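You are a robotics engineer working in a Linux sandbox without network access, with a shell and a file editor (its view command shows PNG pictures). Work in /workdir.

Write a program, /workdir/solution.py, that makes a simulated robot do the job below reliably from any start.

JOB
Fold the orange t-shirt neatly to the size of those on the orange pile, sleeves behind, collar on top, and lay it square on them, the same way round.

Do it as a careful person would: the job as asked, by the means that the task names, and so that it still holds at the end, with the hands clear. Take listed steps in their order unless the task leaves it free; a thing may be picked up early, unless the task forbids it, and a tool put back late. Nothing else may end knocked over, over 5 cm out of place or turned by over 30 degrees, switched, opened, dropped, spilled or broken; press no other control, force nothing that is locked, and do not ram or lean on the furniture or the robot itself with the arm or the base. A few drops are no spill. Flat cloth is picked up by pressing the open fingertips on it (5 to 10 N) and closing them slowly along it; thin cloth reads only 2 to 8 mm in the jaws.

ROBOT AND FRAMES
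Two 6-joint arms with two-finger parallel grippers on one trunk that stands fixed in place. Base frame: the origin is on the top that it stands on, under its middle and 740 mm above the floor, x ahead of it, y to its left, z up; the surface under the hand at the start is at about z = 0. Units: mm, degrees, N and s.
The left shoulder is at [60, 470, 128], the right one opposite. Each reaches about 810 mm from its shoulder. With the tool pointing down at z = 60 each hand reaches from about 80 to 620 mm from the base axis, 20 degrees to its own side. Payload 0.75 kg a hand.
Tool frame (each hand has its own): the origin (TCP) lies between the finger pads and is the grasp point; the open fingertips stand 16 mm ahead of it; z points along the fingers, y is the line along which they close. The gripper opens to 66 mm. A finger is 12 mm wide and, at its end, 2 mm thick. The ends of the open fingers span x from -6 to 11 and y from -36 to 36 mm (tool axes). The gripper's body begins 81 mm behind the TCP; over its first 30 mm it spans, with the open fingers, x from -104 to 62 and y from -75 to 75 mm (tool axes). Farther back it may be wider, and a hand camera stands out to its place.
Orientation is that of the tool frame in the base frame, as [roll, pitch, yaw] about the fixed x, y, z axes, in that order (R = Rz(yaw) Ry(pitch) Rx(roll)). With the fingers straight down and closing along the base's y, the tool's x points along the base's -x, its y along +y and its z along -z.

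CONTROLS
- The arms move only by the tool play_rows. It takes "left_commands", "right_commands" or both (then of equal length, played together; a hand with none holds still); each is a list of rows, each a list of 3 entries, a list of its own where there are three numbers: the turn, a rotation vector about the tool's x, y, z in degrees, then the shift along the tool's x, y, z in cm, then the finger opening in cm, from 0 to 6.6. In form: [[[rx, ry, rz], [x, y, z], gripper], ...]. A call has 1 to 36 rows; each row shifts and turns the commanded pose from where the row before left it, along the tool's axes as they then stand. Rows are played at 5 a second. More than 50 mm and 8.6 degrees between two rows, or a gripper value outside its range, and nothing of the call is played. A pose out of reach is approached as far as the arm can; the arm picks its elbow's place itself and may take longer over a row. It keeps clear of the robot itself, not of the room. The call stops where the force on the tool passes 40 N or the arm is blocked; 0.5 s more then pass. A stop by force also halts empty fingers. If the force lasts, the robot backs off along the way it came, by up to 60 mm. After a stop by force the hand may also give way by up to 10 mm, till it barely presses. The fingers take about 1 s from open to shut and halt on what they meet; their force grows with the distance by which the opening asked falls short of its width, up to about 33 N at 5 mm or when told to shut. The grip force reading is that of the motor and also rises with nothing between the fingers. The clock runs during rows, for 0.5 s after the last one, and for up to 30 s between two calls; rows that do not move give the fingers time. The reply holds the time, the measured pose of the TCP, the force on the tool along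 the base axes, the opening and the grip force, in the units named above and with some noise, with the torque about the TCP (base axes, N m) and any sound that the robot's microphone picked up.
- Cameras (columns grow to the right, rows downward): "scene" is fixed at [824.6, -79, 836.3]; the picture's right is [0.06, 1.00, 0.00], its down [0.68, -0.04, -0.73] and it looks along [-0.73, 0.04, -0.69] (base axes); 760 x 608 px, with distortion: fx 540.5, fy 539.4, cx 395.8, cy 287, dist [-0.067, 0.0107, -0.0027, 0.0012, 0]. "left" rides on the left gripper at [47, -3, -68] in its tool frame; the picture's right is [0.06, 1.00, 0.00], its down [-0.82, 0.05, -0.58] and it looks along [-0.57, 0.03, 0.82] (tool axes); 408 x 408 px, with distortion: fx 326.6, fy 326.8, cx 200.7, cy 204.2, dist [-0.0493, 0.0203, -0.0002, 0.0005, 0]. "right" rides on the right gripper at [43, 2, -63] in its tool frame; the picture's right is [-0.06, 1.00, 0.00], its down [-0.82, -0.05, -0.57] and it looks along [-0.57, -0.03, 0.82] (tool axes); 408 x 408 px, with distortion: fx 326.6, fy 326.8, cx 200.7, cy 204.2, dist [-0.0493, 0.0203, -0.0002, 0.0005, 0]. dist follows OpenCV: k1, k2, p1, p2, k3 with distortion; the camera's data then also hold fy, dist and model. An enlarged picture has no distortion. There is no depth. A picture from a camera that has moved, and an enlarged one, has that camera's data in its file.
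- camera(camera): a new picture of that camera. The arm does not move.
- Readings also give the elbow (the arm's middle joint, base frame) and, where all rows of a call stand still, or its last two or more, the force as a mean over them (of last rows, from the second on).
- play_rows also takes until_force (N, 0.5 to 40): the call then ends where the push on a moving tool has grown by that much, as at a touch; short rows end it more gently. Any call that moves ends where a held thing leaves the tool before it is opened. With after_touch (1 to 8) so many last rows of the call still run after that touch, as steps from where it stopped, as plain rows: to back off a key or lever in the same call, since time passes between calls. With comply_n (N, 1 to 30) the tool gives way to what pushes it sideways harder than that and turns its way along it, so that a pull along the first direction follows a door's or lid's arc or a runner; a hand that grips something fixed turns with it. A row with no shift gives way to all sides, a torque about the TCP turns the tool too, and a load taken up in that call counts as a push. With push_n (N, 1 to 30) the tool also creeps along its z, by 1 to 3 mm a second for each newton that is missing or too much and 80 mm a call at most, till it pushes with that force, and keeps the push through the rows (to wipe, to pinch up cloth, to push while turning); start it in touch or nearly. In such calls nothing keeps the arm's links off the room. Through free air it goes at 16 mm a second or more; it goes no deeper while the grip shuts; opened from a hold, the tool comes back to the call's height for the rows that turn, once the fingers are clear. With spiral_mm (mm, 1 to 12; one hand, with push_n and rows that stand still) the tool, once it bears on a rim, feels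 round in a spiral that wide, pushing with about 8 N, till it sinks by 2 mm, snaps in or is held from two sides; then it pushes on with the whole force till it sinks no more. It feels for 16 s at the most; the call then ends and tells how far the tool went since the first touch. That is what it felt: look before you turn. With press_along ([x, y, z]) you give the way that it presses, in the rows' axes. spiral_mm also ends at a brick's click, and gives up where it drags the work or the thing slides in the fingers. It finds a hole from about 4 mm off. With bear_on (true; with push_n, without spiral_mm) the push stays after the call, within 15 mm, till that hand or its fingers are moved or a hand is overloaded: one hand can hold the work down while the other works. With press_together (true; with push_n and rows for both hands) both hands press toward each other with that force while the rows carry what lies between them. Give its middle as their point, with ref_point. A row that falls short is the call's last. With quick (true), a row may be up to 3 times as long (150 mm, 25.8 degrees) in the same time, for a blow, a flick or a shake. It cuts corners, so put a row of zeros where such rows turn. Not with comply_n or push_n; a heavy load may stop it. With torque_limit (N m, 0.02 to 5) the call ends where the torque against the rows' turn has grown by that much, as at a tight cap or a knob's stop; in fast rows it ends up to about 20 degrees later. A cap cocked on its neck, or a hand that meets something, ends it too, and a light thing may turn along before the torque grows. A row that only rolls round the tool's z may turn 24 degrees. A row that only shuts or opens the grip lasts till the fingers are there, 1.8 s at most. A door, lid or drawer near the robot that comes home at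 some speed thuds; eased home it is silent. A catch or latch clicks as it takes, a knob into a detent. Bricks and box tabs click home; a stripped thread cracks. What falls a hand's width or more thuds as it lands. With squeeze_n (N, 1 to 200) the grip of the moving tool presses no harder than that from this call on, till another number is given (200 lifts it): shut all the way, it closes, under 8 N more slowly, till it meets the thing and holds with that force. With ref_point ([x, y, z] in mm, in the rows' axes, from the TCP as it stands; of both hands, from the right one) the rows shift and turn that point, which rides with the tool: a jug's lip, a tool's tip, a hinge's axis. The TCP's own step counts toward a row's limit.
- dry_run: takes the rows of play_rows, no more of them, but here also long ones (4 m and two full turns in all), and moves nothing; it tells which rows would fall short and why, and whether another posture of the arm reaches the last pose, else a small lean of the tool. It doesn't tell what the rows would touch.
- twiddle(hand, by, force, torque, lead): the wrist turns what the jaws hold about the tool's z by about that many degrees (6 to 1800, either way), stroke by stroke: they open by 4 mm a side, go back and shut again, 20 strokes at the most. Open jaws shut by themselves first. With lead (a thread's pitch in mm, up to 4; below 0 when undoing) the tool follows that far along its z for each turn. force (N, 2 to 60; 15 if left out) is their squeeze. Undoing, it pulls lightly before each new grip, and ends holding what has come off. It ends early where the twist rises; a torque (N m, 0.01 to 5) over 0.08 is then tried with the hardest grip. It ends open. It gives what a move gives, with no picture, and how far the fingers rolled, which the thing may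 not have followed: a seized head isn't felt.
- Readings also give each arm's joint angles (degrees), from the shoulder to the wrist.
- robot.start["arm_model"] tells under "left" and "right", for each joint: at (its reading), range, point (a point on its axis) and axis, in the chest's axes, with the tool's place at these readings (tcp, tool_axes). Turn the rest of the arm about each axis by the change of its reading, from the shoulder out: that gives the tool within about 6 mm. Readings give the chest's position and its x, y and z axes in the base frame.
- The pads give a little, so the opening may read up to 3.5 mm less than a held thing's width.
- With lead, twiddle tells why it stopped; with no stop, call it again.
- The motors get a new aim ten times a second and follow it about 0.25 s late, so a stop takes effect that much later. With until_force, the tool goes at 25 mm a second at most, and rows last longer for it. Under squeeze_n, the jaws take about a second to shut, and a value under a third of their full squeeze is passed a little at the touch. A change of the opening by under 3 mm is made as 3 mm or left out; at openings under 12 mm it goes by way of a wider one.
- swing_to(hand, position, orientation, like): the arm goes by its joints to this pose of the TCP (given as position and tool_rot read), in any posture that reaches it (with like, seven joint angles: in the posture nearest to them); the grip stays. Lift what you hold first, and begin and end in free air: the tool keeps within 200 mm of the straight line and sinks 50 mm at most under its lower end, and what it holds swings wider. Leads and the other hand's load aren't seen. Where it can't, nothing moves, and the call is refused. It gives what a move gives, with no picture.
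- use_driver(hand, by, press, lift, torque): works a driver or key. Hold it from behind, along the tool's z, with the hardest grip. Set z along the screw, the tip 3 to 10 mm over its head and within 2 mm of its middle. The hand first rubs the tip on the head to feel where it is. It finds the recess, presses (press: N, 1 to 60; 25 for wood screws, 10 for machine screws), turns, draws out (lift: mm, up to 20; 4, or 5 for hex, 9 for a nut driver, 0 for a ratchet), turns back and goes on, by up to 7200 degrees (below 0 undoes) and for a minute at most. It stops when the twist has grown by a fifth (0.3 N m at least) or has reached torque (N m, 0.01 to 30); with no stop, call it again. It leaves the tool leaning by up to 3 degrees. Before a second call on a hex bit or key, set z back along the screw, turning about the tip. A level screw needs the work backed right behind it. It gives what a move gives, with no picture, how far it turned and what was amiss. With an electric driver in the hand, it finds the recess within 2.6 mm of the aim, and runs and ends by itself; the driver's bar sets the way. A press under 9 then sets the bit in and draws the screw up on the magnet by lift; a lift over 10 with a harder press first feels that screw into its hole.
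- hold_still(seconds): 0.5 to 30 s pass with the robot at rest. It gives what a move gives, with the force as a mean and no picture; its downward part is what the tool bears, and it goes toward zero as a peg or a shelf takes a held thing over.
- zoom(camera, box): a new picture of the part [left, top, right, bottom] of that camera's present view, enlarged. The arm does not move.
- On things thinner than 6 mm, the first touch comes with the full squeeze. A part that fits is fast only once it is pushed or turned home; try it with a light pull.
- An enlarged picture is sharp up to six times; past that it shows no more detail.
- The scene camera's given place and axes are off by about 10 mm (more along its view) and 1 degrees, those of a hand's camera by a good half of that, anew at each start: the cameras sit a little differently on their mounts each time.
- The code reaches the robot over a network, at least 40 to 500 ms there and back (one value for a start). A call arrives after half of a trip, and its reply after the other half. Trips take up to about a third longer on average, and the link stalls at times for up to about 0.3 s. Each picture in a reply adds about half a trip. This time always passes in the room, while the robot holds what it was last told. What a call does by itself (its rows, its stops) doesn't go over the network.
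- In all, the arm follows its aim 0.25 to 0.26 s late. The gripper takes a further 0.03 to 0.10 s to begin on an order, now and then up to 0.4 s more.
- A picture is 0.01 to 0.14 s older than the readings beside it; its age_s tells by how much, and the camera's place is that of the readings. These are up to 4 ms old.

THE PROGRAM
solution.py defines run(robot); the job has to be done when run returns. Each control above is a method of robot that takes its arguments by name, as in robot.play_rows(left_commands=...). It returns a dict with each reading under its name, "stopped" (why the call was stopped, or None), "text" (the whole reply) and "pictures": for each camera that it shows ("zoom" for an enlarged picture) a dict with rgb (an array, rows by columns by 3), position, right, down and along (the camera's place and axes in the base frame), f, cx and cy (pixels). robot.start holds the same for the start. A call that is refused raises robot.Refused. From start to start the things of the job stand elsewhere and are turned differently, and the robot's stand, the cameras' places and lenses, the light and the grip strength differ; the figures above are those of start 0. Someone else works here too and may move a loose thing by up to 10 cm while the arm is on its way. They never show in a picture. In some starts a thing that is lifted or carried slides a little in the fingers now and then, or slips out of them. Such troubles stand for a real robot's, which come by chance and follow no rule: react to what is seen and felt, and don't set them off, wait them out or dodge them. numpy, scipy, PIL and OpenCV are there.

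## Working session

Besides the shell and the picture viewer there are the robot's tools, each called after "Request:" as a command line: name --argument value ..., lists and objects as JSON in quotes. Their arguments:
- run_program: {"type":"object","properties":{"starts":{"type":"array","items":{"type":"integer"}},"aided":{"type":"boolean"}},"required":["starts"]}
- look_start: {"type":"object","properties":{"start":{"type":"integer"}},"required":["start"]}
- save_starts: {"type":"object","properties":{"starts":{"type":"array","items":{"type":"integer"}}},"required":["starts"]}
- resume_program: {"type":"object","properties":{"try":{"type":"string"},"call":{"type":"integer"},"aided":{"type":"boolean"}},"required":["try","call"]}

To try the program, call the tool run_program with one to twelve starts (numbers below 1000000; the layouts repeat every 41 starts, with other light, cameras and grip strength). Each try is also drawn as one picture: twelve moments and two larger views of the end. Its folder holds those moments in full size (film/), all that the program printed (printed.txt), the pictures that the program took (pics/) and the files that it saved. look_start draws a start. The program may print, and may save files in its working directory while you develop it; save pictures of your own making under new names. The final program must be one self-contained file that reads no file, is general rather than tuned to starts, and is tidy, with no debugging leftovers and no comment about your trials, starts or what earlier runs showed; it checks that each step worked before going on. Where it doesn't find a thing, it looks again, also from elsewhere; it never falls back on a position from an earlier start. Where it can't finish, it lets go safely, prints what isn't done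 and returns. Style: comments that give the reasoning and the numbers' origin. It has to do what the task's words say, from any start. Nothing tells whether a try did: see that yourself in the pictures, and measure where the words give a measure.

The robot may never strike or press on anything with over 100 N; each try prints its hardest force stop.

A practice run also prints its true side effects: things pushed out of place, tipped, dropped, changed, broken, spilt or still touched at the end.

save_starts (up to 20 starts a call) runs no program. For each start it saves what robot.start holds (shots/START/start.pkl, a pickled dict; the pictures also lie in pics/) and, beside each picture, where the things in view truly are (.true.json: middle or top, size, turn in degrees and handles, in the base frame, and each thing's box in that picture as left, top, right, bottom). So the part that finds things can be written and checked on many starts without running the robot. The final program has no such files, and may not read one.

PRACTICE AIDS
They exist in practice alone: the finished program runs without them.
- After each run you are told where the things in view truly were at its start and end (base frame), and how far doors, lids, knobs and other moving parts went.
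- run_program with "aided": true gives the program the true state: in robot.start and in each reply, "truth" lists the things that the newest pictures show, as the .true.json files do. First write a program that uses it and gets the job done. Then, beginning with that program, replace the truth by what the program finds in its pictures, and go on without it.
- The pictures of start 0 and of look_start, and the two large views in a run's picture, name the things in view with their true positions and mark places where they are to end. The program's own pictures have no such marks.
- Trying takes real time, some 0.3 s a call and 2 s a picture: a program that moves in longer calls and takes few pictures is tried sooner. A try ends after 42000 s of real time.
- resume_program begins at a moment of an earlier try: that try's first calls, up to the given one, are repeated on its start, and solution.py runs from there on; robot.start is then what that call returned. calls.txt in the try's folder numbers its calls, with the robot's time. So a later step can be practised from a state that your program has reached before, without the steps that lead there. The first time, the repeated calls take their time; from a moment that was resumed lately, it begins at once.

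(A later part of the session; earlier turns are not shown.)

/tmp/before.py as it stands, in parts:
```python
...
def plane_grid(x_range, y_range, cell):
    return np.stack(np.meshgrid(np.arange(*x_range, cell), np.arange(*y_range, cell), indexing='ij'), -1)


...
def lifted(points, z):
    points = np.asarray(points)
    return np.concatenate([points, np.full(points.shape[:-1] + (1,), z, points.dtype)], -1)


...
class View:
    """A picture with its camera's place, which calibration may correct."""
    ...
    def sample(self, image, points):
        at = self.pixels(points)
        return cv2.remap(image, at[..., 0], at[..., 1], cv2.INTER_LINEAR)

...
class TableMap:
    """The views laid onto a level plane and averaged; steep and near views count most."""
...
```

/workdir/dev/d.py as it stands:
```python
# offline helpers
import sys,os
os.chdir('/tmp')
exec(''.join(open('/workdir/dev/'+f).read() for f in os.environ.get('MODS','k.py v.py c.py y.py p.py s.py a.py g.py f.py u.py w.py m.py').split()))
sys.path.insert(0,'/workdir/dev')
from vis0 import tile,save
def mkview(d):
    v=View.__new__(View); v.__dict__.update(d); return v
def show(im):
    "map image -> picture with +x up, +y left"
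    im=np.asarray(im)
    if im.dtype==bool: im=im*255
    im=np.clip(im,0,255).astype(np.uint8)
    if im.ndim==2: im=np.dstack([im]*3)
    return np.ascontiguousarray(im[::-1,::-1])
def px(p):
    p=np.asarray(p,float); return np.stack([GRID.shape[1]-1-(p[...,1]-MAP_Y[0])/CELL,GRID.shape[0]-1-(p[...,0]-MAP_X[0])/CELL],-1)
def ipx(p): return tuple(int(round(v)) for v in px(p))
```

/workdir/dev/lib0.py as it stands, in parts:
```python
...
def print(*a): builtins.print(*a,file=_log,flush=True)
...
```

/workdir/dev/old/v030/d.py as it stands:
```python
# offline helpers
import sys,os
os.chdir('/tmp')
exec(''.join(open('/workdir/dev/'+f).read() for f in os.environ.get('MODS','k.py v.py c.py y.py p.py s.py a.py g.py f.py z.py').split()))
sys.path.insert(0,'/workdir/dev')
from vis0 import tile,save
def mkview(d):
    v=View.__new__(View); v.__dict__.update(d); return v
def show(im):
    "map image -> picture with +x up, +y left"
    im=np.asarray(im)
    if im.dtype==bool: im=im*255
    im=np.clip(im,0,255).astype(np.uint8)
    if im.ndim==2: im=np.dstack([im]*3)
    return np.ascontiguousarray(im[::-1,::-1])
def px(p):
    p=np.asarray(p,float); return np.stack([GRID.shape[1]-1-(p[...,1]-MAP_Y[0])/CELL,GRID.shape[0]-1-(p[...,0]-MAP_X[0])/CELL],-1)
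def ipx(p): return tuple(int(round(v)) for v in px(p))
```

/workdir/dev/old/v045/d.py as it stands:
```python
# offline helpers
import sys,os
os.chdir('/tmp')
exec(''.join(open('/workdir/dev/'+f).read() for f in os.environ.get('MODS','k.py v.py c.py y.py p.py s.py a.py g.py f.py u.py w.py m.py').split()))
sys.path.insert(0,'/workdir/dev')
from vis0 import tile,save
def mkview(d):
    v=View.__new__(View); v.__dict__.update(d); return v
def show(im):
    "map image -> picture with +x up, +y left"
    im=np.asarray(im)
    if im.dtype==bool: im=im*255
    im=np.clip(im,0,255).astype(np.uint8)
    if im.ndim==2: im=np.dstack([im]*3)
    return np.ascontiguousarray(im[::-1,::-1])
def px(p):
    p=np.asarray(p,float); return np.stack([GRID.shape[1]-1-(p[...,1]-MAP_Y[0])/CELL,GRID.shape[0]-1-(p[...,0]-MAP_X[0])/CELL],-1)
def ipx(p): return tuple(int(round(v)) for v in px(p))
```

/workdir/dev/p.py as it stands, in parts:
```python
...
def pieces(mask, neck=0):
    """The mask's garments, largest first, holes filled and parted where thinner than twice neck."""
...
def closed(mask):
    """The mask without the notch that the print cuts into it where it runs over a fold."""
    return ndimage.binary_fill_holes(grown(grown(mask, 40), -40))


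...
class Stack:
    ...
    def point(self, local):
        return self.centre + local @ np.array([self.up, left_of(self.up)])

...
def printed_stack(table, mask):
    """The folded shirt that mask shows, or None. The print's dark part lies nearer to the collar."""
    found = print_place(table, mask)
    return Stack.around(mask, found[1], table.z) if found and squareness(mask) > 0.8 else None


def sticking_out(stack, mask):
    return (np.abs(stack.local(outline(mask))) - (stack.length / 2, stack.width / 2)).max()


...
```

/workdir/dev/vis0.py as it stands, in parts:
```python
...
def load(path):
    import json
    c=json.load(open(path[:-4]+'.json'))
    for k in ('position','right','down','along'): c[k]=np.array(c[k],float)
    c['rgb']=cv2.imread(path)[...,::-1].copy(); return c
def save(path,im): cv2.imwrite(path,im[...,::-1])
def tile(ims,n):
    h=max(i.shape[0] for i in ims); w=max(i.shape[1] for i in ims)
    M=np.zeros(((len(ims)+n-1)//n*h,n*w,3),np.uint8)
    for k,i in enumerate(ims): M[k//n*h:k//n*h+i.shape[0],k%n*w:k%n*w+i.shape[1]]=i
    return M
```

```bash
cd /workdir/dev; cmp ../solution.py old/v047/solution.py && echo same; for d in ../runs/050_*; do echo "$d: $(cat $d/printed.txt)"; done; cat r046.py | head -5; cat endv.py; cat raw.py
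```

```text
same
../runs/050_start247: 
../runs/050_start248: 
../runs/050_start249: 
../runs/050_start250: 
../runs/050_start251: 
../runs/050_start252: 
../runs/050_start253: 
../runs/050_start254: 
../runs/050_start255: 
../runs/050_start256: 
../runs/050_start257: 
../runs/050_start258: 
# start: shirt middle, own corners, neck, top folded (x,y,turn), start of top folded
E={40:([373,385],[[300,370],[302,433],[330,442],[378,318]],[276,376],[364,383,102],[350,374,105]),
223:([356,410],[[284,396],[282,431],[320,465],[337,365]],[245,405],[345,412,88],[330,405,88]),
228:([268,204],[[181,186],[228,300],[271,274],[204,159]],[169,255],[252,214,57],[247,206,63]),
231:([218,-75],[[222,37],[306,-75],[284,-126],[196,0]],[306,-31],[227,-69,-64],None),
# endv.py RUN: last hand pictures as top views, collar down; true end positions in the pile's axes
exec(open('/workdir/dev/d.py').read()); import glob,json
exec(open('/workdir/dev/layouts.py').read())
run=sys.argv[1]; exec(open(f'/workdir/dev/r{run}.py').read()); ims=[]
for s,(mid,own,neck,top,was) in E.items():
    p=Stack(np.array(top[:2],float),toward(top[2]+90.),189,229,0); was=was or PILES[s%41]
    print(s,'mid',p.local(np.array(mid)).round(),'neck',p.local(np.array(neck)).round(),'own',p.local(np.array(own)).round().tolist(),'moved %.0f mm %.0f deg'%(distance(top[:2],was[:2]),top[2]-was[2]))
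    best=None
    for f in sorted(glob.glob(f'/workdir/runs/{run}_start{s}/pics/*t.json'),key=lambda f:int(f.split('/')[-1].split('_')[0]))[-2:]:
        d=json.load(open(f)); d['rgb']=cv2.imread(f[:-4]+'png')[...,::-1].copy(); v=View(d,'x',{})
        k=distance(v.position[:2],p.centre)/v.position[2]
        if best is None or k<best[0]: best=(k,v)
    v=best[1]; P=lifted(p.point(plane_grid((-165,165),(-165,165),.75)),66.)
    im=np.ascontiguousarray(v.sample(v.rgb,P)); cv2.putText(im,str(s),(3,16),0,.6,(255,0,0),2); ims.append(im)
save('/tmp/a.png',tile(ims,4))
# raw.py RUN_startS first last [cols] : raw hand pictures by call number
import sys,glob,cv2,numpy as np
sys.path.insert(0,'/workdir/dev')
from vis0 import tile,save
fs=sorted(glob.glob(f'/workdir/runs/{sys.argv[1]}/pics/*t.png'),key=lambda f:int(f.split('/')[-1].split('_')[0])); ims=[]
for f in fs:
    n=int(f.split('/')[-1].split('_')[0])
    if int(sys.argv[2])<=n<=int(sys.argv[3]):
        im=cv2.imread(f)[...,::-1].copy(); im=np.clip(im*float(sys.argv[5] if len(sys.argv)>5 else 1),0,255).astype(np.uint8); cv2.putText(im,f.split('/')[-1][:-4],(3,16),0,.6,(255,0,0),2); ims.append(im)
save('/tmp/a.png',tile(ims,int(sys.argv[4])))
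```

```bash
cd /workdir/dev; cat > r050.py <<'E'
E={247:([335,397],[[259,393],[296,474],[279,478],[309,311]],[237,409],[323,400,78],[314,390,84]),
248:([330,360],[[241,362],[296,446],[317,412],[277,299]],[239,412],[318,368,61],[310,346,61]),
249:([326,352],[[261,354],[282,421],[300,417],[290,288]],[225,377],[308,357,66],[304,364,63]),
250:([421,350],[[360,315],[359,358],[402,407],[399,310]],[314,369],[406,342,88],[396,337,90]),
251:([230,263],[[157,219],[171,277],[211,326],[236,184]],[120,271],[220,263,87],[225,249,93]),
252:([155,-272],[[255,-242],[206,-325],[175,-343],[208,-198]],[257,-296],[174,-272,-105],[161,-274,-107]),
253:([143,-189],[[211,-131],[215,-168],[177,-225],[150,-129]],[244,-165],[157,-179,-73],[172,-184,-78]),
254:([336,415],[[271,351],[244,459],[303,437],[307,366]],[241,379],[321,421,104],[309,410,102]),
255:([439,410],[[368,363],[379,427],[417,486],[416,363]],[352,414],[430,402,97],[421,399,97]),
256:([354,408],[[285,339],[258,439],[317,429],[369,337]],[274,370],[343,407,114],[340,402,116]),
257:([338,468],[[249,472],[315,553],[321,519],[316,390]],[231,497],[328,466,73],[316,474,63]),
258:([177,-222],[[278,-245],[186,-323],[179,-315],[235,-170]],[255,-268],[184,-229,-124],[191,-237,-120])}
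E
python endv.py 050
```

```text
247 mid [-12.   0.] neck [86.  9.] own [[61.0, 20.0], [42.0, -67.0], [59.0, -67.0], [-5.0, 90.0]] moved 13 mm -6 deg
248 mid [-14.   1.] neck [90. -0.] own [[64.0, 43.0], [57.0, -58.0], [22.0, -38.0], [2.0, 80.0]] moved 23 mm 0 deg
249 mid [-18.  -3.] neck [84. 15.] own [[42.0, 22.0], [50.0, -48.0], [32.0, -52.0], [-12.0, 70.0]] moved 8 mm 3 deg
250 mid [-15.  -9.] neck [ 93. -24.] own [[45.0, 29.0], [48.0, -14.0], [6.0, -65.0], [6.0, 32.0]] moved 11 mm -2 deg
251 mid [-10.  -1.] neck [100.  -3.] own [[61.0, 47.0], [50.0, -11.0], [12.0, -62.0], [-20.0, 78.0]] moved 15 mm -6 deg
252 mid [-18.  -5.] neck [86. -2.] own [[70.0, 50.0], [45.0, -43.0], [19.0, -68.0], [14.0, 80.0]] moved 13 mm 2 deg
253 mid [-16.  -5.] neck [ 87. -12.] own [[66.0, 30.0], [59.0, -6.0], [6.0, -50.0], [8.0, 50.0]] moved 16 mm 5 deg
254 mid [-13.   9.] neck [88. 21.] own [[65.0, 56.0], [66.0, -55.0], [14.0, -20.0], [27.0, 50.0]] moved 16 mm 2 deg
255 mid [-10.  -7.] neck [ 76. -21.] own [[66.0, 31.0], [48.0, -31.0], [3.0, -85.0], [19.0, 37.0]] moved 9 mm 0 deg
256 mid [-10.   4.] neck [78.  6.] own [[81.0, 39.0], [65.0, -64.0], [15.0, -31.0], [5.0, 75.0]] moved 6 mm -2 deg
257 mid [-9. -5.] neck [102.  -1.] own [[77.0, 17.0], [38.0, -79.0], [22.0, -49.0], [-11.0, 76.0]] moved 14 mm 10 deg
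258 mid [-10.   2.] neck [81.  7.] own [[87.0, 39.0], [54.0, -77.0], [44.0, -74.0], [9.0, 77.0]] moved 11 mm -4 deg
```

View /tmp/a.png

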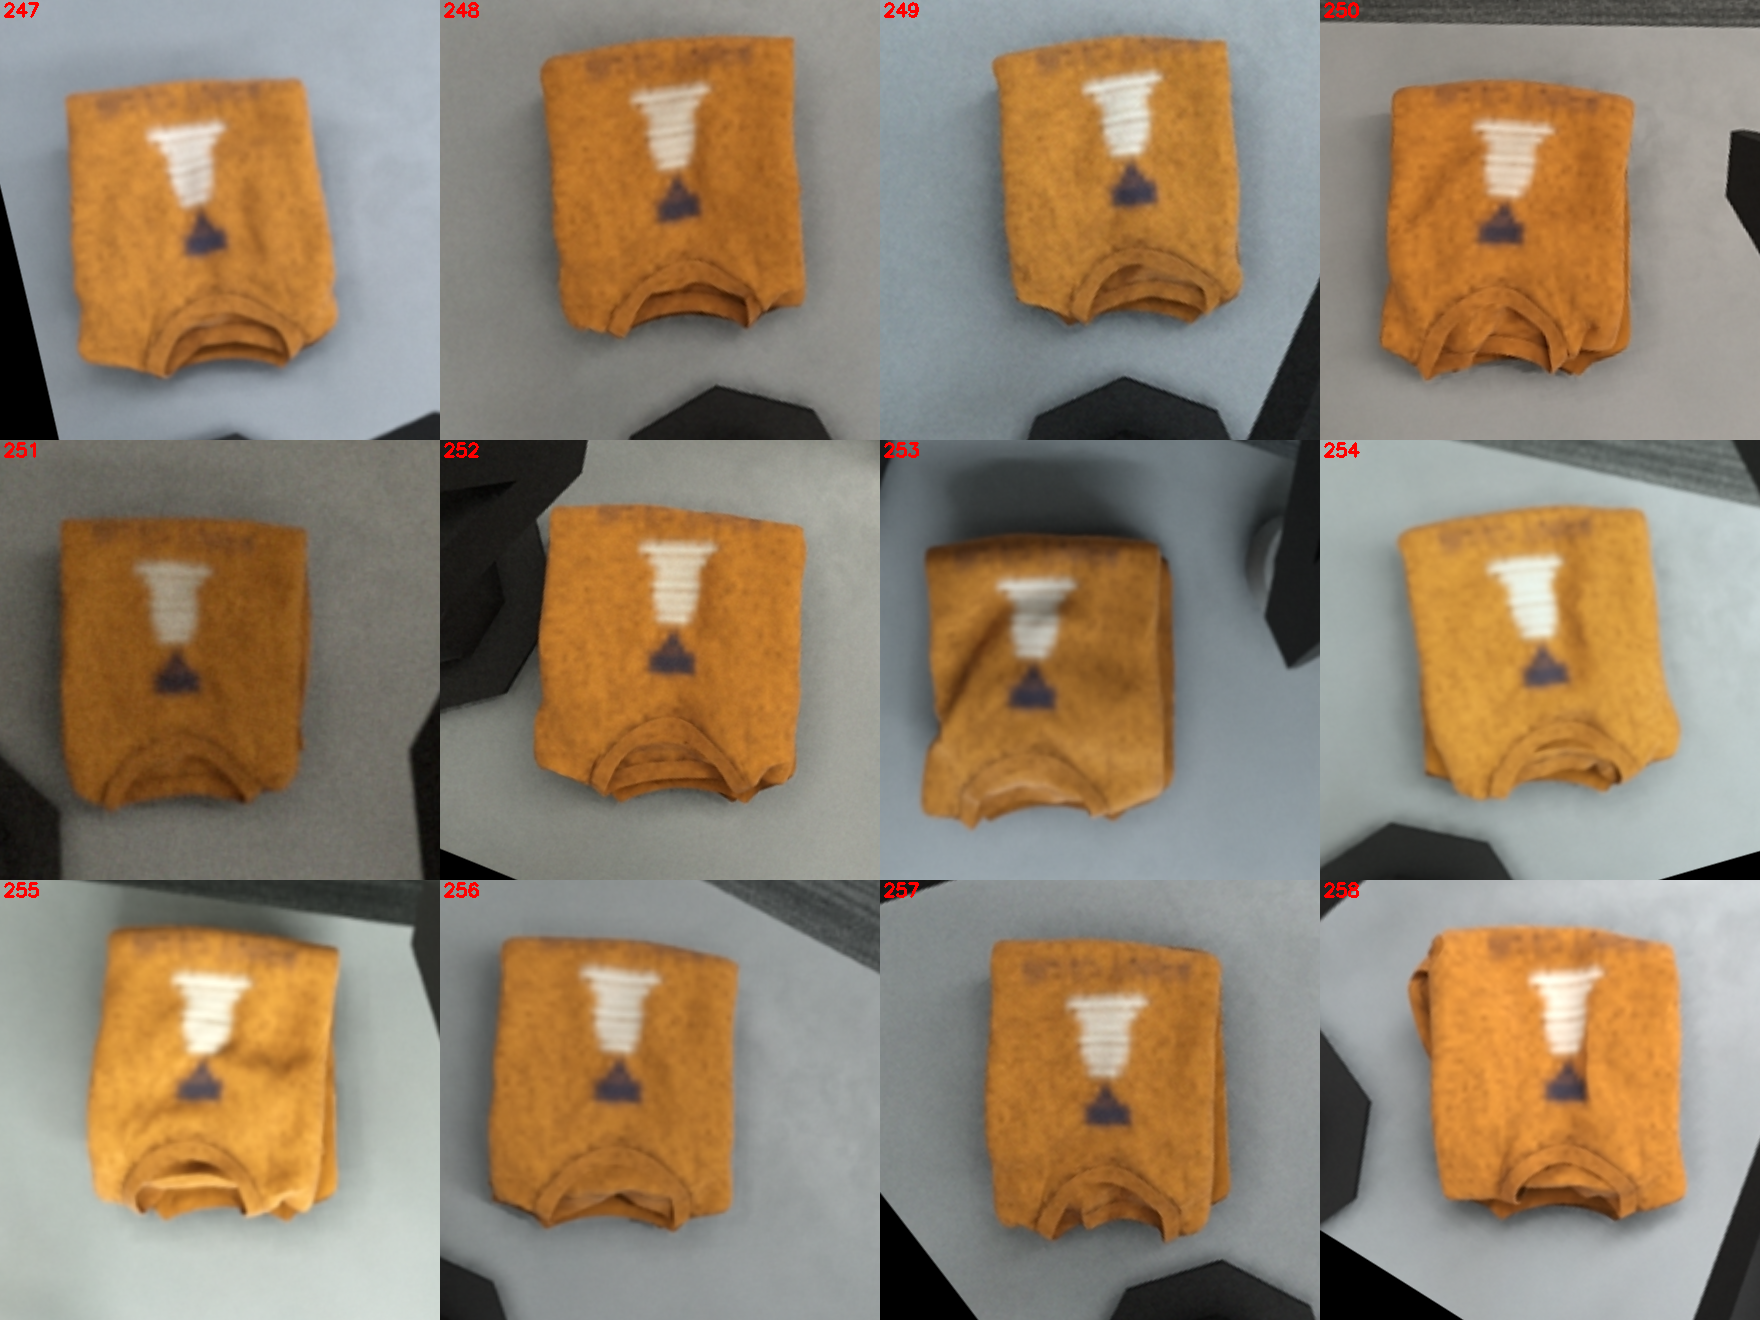

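```bash
cd /workdir/dev; python - <<'E'
import cv2,numpy as np,glob
from vis0 import tile,save
ims=[]
for s in (253,255,258,250):
    im=cv2.imread(f'../runs/050_start{s}/film.png')[600:,:640,::-1]
    ims.append(cv2.resize(im,None,fx=1.4,fy=1.4,interpolation=cv2.INTER_CUBIC))
save('/tmp/b.png',tile(ims,2))
E
python raw.py 050_start258 330 480 5; ls ../runs/050_start258/pics/*t.png | tail -22 | xargs -n1 basename | tr '\n' ' '
```

```text
357_right.png 371_left.png 374_right.png 388_right.png 392_left.png 396_right.png 400_right.png 413_right.png 418_left.png 421_left.png 454_right.png 457_right.png 473_right.png 476_right.png 493_right.png 496_right.png 508_right.png 511_right.png 523_right.png 526_right.png 530_right.png 533_right.png 
```

View /tmp/b.png

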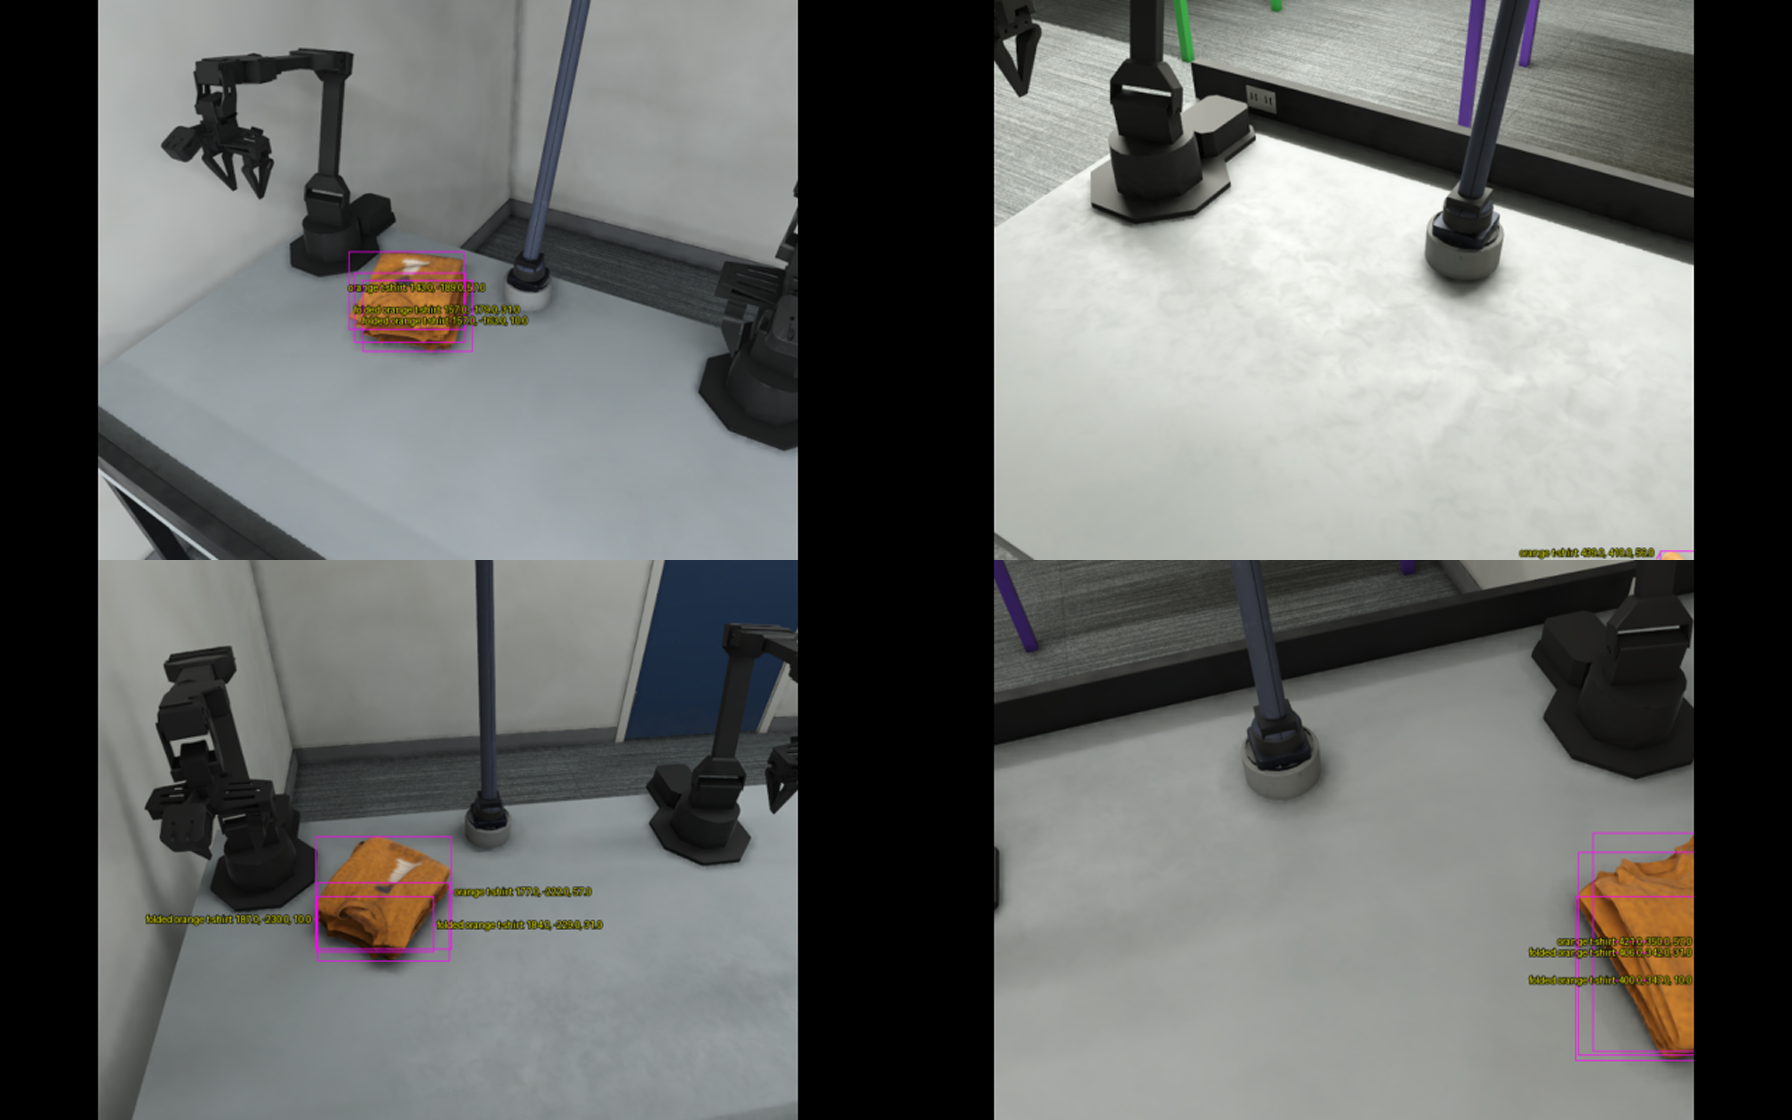

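View /tmp/a.png

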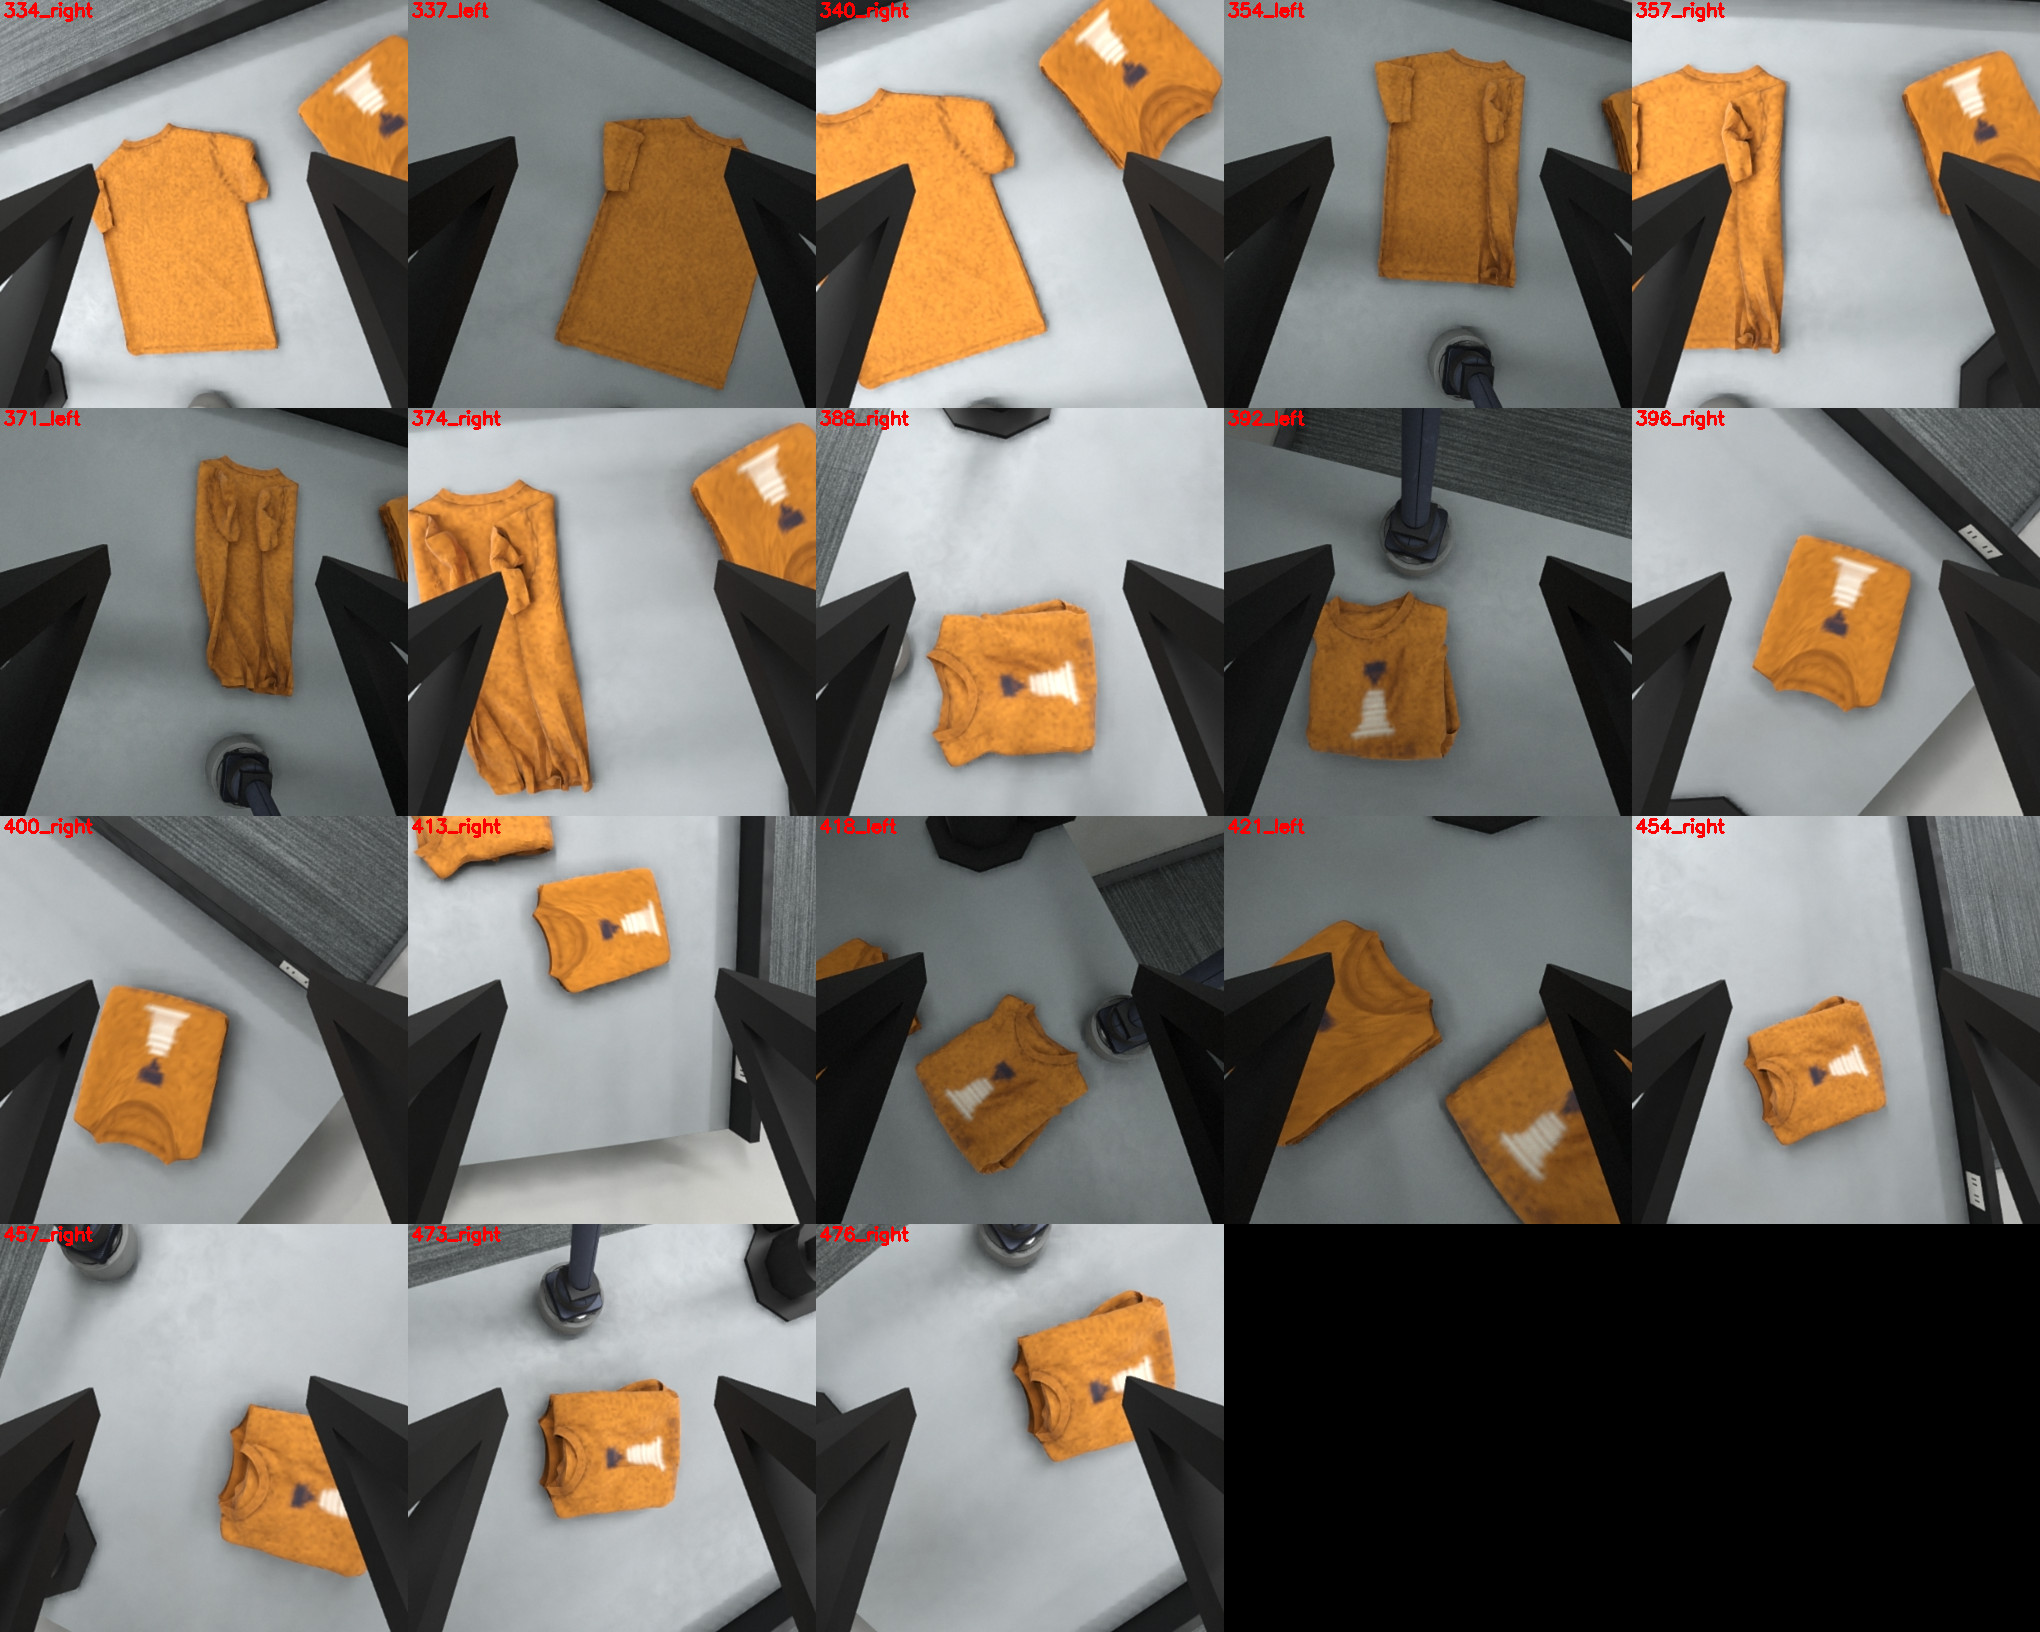

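```bash
cd /workdir/dev; cat p.py | sed -n 1,150p; cat > t54.py <<'E'
exec(open('/workdir/dev/d.py').read()); import glob,json
ims=[]
for s,k,c,a,z in ((258,'454_right',None,0,62),(258,'473_right',None,0,62),(258,'523_right',None,0,62),(258,'530_right',None,0,62)):
    f=f'/workdir/runs/050_start{s}/pics/'+k; d=json.load(open(f+'.json')); d['rgb']=cv2.imread(f+'.png')[...,::-1].copy()
    v=View(d,'x',{}); v.unhidden=lambda:np.ones((408,408),np.uint8)
    T=TableMap([v],z); m=closed(pieces(T.orange)[0]); st=printed_stack(T,m)
    print(k,st.pose,st.width,st.length,sticking_out(st,m),v.position)
    P=lifted(st.point(plane_grid((-140,140),(-125,125),.5)),z); im=np.ascontiguousarray(v.sample(v.rgb,P))
    for x in range(10,500,20): cv2.line(im,(x,0),(x,559 if x<110 or x>390 else 8),(0,0,255),1)
    ims.append(im)
save('/tmp/b.png',tile(ims,4))
E
python t54.py; python - <<'E'
import sys,glob,cv2,numpy as np
from vis0 import tile,save
fs=sorted(glob.glob('/workdir/runs/050_start253/pics/*t.png'),key=lambda f:int(f.split('/')[-1].split('_')[0])); ims=[]; last=0
for f in fs:
    n=int(f.split('/')[-1].split('_')[0])
    if n>85 and n-last>7:
        im=cv2.resize(cv2.imread(f)[...,::-1],(200,200),interpolation=cv2.INTER_AREA); cv2.putText(im,str(n),(3,14),0,.5,(255,0,0),1); ims.append(im)
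    last=n
save('/tmp/a.png',tile(ims,9))
E
```

```text
# ---------------------------------------------------------------------------
# The pile
# ---------------------------------------------------------------------------

SMALLEST_GARMENT = 12000.0  # mm^2 of table that even a tight heap covers


def pieces(mask, neck=0):
    """The mask's garments, largest first, holes filled and parted where thinner than twice neck."""
    mask = ndimage.binary_fill_holes(mask)
    cores, _ = ndimage.label(grown(mask, -neck) if neck else mask)
    nearest = ndimage.distance_transform_edt(cores == 0, return_distances=False, return_indices=True)
    owner = cores[tuple(nearest)] * mask
    found = []
    for number in np.nonzero(np.bincount(owner.ravel())[1:] * CELL**2 > SMALLEST_GARMENT)[0] + 1:
        found.append(largest(owner == number))
    return sorted(found, key=area, reverse=True)


def middle_of(mask):
    return GRID[mask].mean(0).astype(float)


def largest(mask):
    parts, _ = ndimage.label(mask)
    return parts == 1 + np.argmax(np.bincount(parts.ravel(), minlength=2)[1:])


def closed(mask):
    """The mask without the notch that the print cuts into it where it runs over a fold."""
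    return ndimage.binary_fill_holes(grown(grown(mask, 40), -40))


def print_marks(table, mask):
    """The light and the dark part of the print on a garment."""
    inner = grown(mask, -6) & table.known & ~table.orange
    red, blue = table.colour[..., 0], table.colour[..., 2]
    cloth_red = np.median(red[mask & table.orange])
    return [largest(grown(grown(inner & part, -2), 2)) for part in (blue > 0.7 * cloth_red, red < 0.7 * cloth_red)]


def print_area(table, mask):
    return sum(area(mark) for mark in print_marks(table, mask))


def print_place(table, mask):
    """The print's middle and its direction, from the light part to the dark one, or None."""
    light, dark = print_marks(table, mask)
    if area(light) < 400 or area(dark) < 100:
        return None
    return (middle_of(light) + middle_of(dark)) / 2, unit(middle_of(dark) - middle_of(light))


class Stack:
    """A folded shirt or a pile of them: a box with its collar toward up."""

    def __init__(self, centre, up, width, length, top):
        self.centre, self.up, self.width, self.length, self.top = centre, up, width, length, top

    @classmethod
    def around(cls, mask, up, top):
        """The box round a mask, squared to its long sides, which run roughly along up."""
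        points = outline(mask)
        for _ in range(2):
            along, across = ((points - middle_of(mask)) @ np.array([up, left_of(up)]).T).T
            middle = np.abs(along) < 0.33 * np.ptp(along)
            slopes = [np.polyfit(along[middle & side], across[middle & side], 1)[0] for side in (across > 0, across < 0)]
            up = unit(up + np.mean(slopes) * left_of(up))
        axes = np.array([up, left_of(up)])
        local = points @ axes.T
        low, high = np.percentile(local, [1, 99], axis=0)
        sides = local[np.abs(local[:, 0] - (low + high)[0] / 2) < 0.38 * (high - low)[0], 1]
        low[1], high[1] = (np.median(sides[beyond]) for beyond in (sides < sides.mean(), sides > sides.mean()))
        return cls((low + high) / 2 @ axes, up, (high - low)[1], (high - low)[0], top)

    def point(self, local):
        return self.centre + local @ np.array([self.up, left_of(self.up)])

    def local(self, points):
        return (points - self.centre) @ np.array([self.up, left_of(self.up)]).T

    def corners(self, margin=0.0):
        reach = np.array([self.up * (self.length / 2 + margin), left_of(self.up) * (self.width / 2 + margin)])
        return self.centre + np.array([[1, 1], [1, -1], [-1, -1], [-1, 1]]) @ reach

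    def rim(self):
        """Points all round it, in its own axes."""
        steps = np.array([step for step in product(np.linspace(-1, 1, 5), repeat=2) if 1 in np.abs(step)])
        return steps * (self.length / 2, self.width / 2)

    def gaps(self, poses, box):
        """How far it would be from another box, at each of many poses: the widest gap along a side's normal."""
        cos, sin = np.abs(toward(poses[..., 2] - box.pose[2]))
        offsets = poses[..., :2] - box.centre
        gaps = []
        for angle, one, another in ((poses[..., 2], self, box), (box.pose[2], box, self)):
            along, across = (np.abs((offsets * directions_of(angle + quarter)).sum(-1)) for quarter in (0, 90))
            gaps += [along - (one.length + cos * another.length + sin * another.width) / 2,
                     across - (one.width + sin * another.length + cos * another.width) / 2]
        return np.max(gaps, 0)

    def box(self, margin):
        return np.vstack([lifted(self.corners(margin), z) for z in (0.0, self.top)])

    @property
    def pose(self):
        return np.r_[self.centre, heading(self.up)]

    def at(self, pose):
        return Stack(pose[:2], toward(pose[2]), self.width, self.length, self.top)

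    def raised(self, by):
        return Stack(self.centre, self.up, self.width, self.length, self.top + by)


def hull_of(points):
    return polygon_mask(cv2.convexHull(np.float32(points))[:, 0])


def box_round(mask, top=75.0):
    """The smallest box round a garment, as high as a heap; None if there is no mask."""
    if mask is None:
        return None
    centre, (length, width), angle = cv2.minAreaRect(outline(mask).astype(np.float32))
    return Stack(np.array(centre), toward(angle), width, length, top)


def squareness(mask):
    return area(mask) / np.prod(cv2.minAreaRect(outline(mask).astype(np.float32))[1])


def printed_stack(table, mask):
    """The folded shirt that mask shows, or None. The print's dark part lies nearer to the collar."""
    found = print_place(table, mask)
    return Stack.around(mask, found[1], table.z) if found and squareness(mask) > 0.8 else None


def sticking_out(stack, mask):
    return (np.abs(stack.local(outline(mask))) - (stack.length / 2, stack.width / 2)).max()


def find_pile(table):
    """The pile and the other garments on a map."""
    garments = sorted(pieces(table.orange, neck=35), key=squareness, reverse=True)
    for number, mask in enumerate(garments):
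        if pile := printed_stack(table, mask):
            return pile, garments[:number] + garments[number + 1:]
    return None, garments
454_right [ 391.5 -176.5 -161.1] 188.90722139155966 223.63911620592998 12.237548262720807 [ 280.2 -203.7  596.2]
473_right [ 226.   -15.1 -104.4] 187.7842190679162 236.2264366315545 12.022785877110081 [ 136.3 -163.7  538.5]
523_right [ 156.7 -215.3  -28.2] 186.76667052905472 211.6339123955341 10.531989569382205 [  38.8 -192.3  532.3]
530_right [ 171.7 -208.1  -29.3] 188.7404506338373 225.0601125222841 9.795894334846466 [ 247.5 -236.6  534.5]
```

View /tmp/b.png

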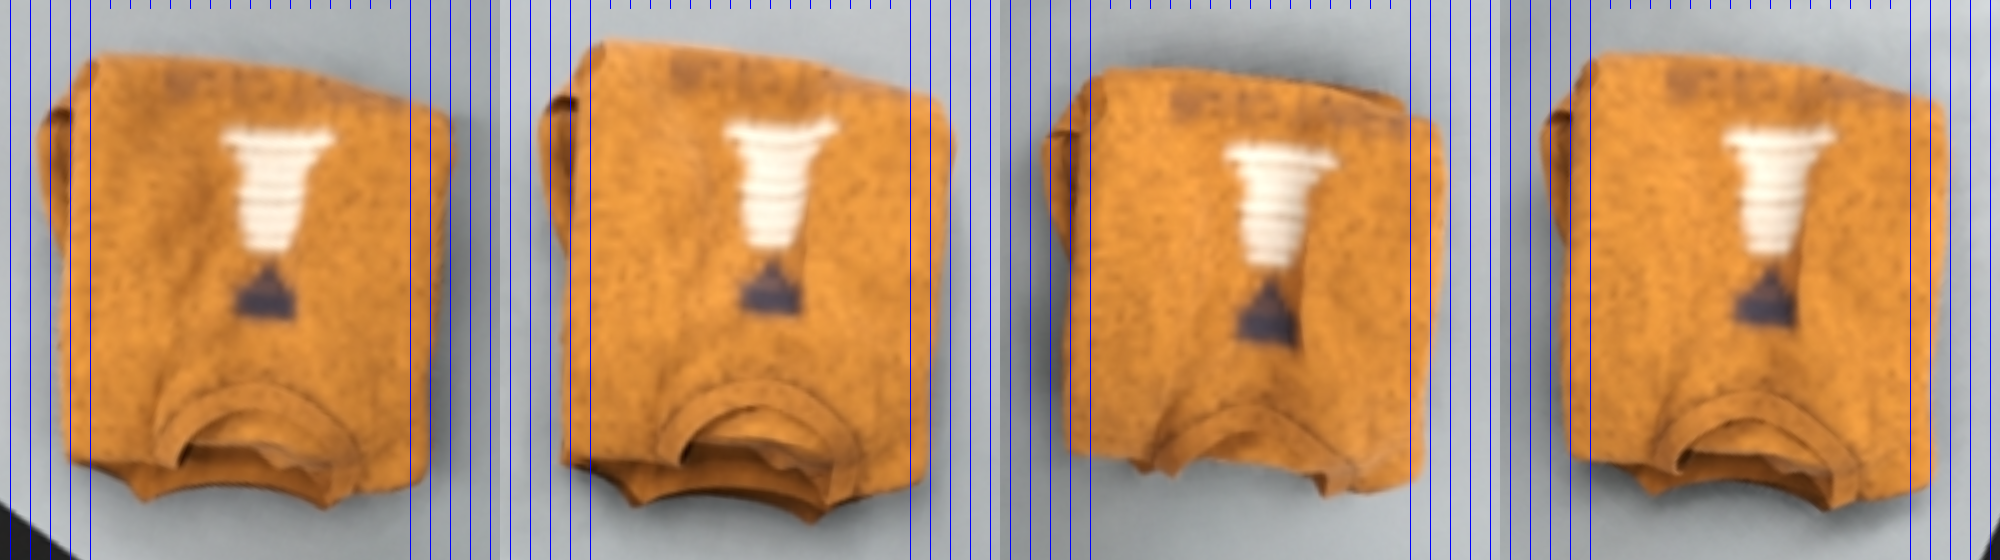

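View /tmp/a.png

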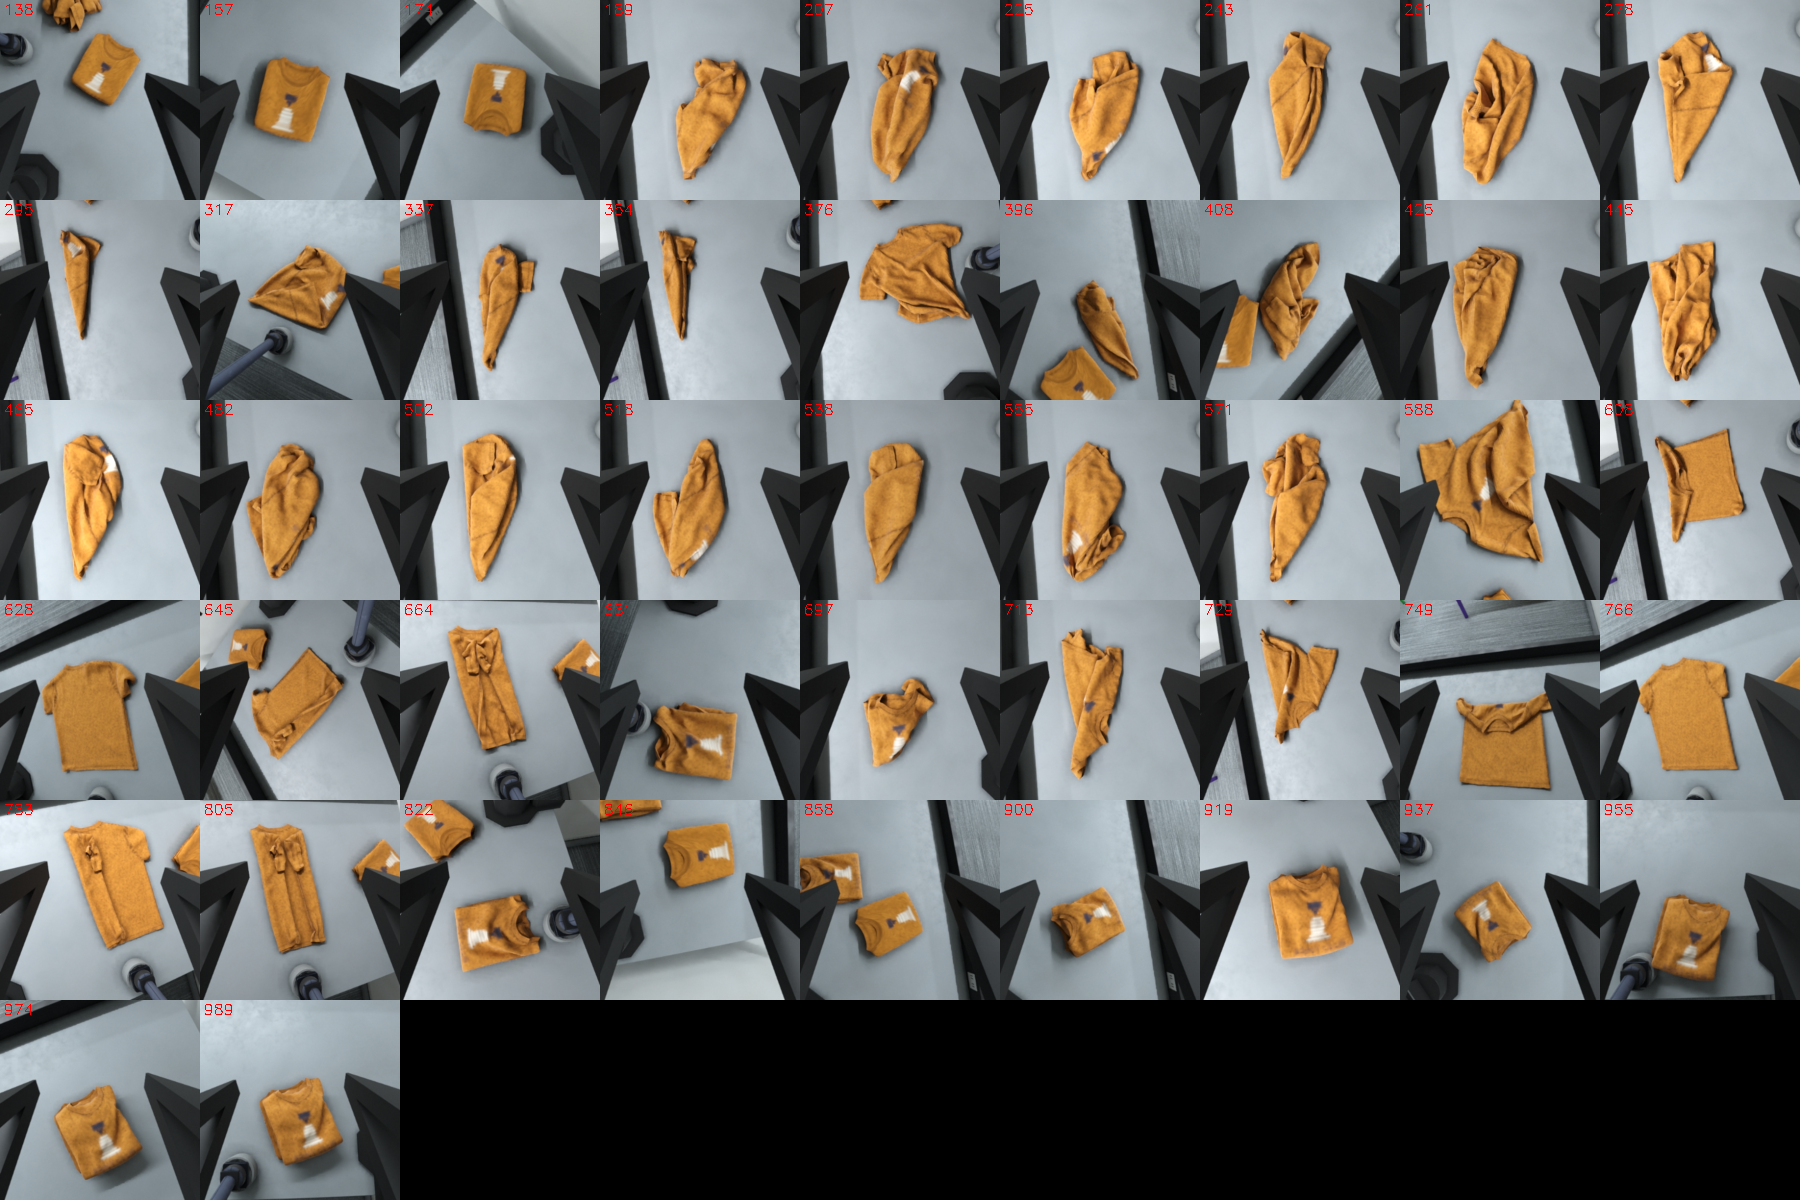

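```bash
cd /workdir/dev; python raw.py 050_start253 760 1000 6 1.2
```

```text
(no output)
```

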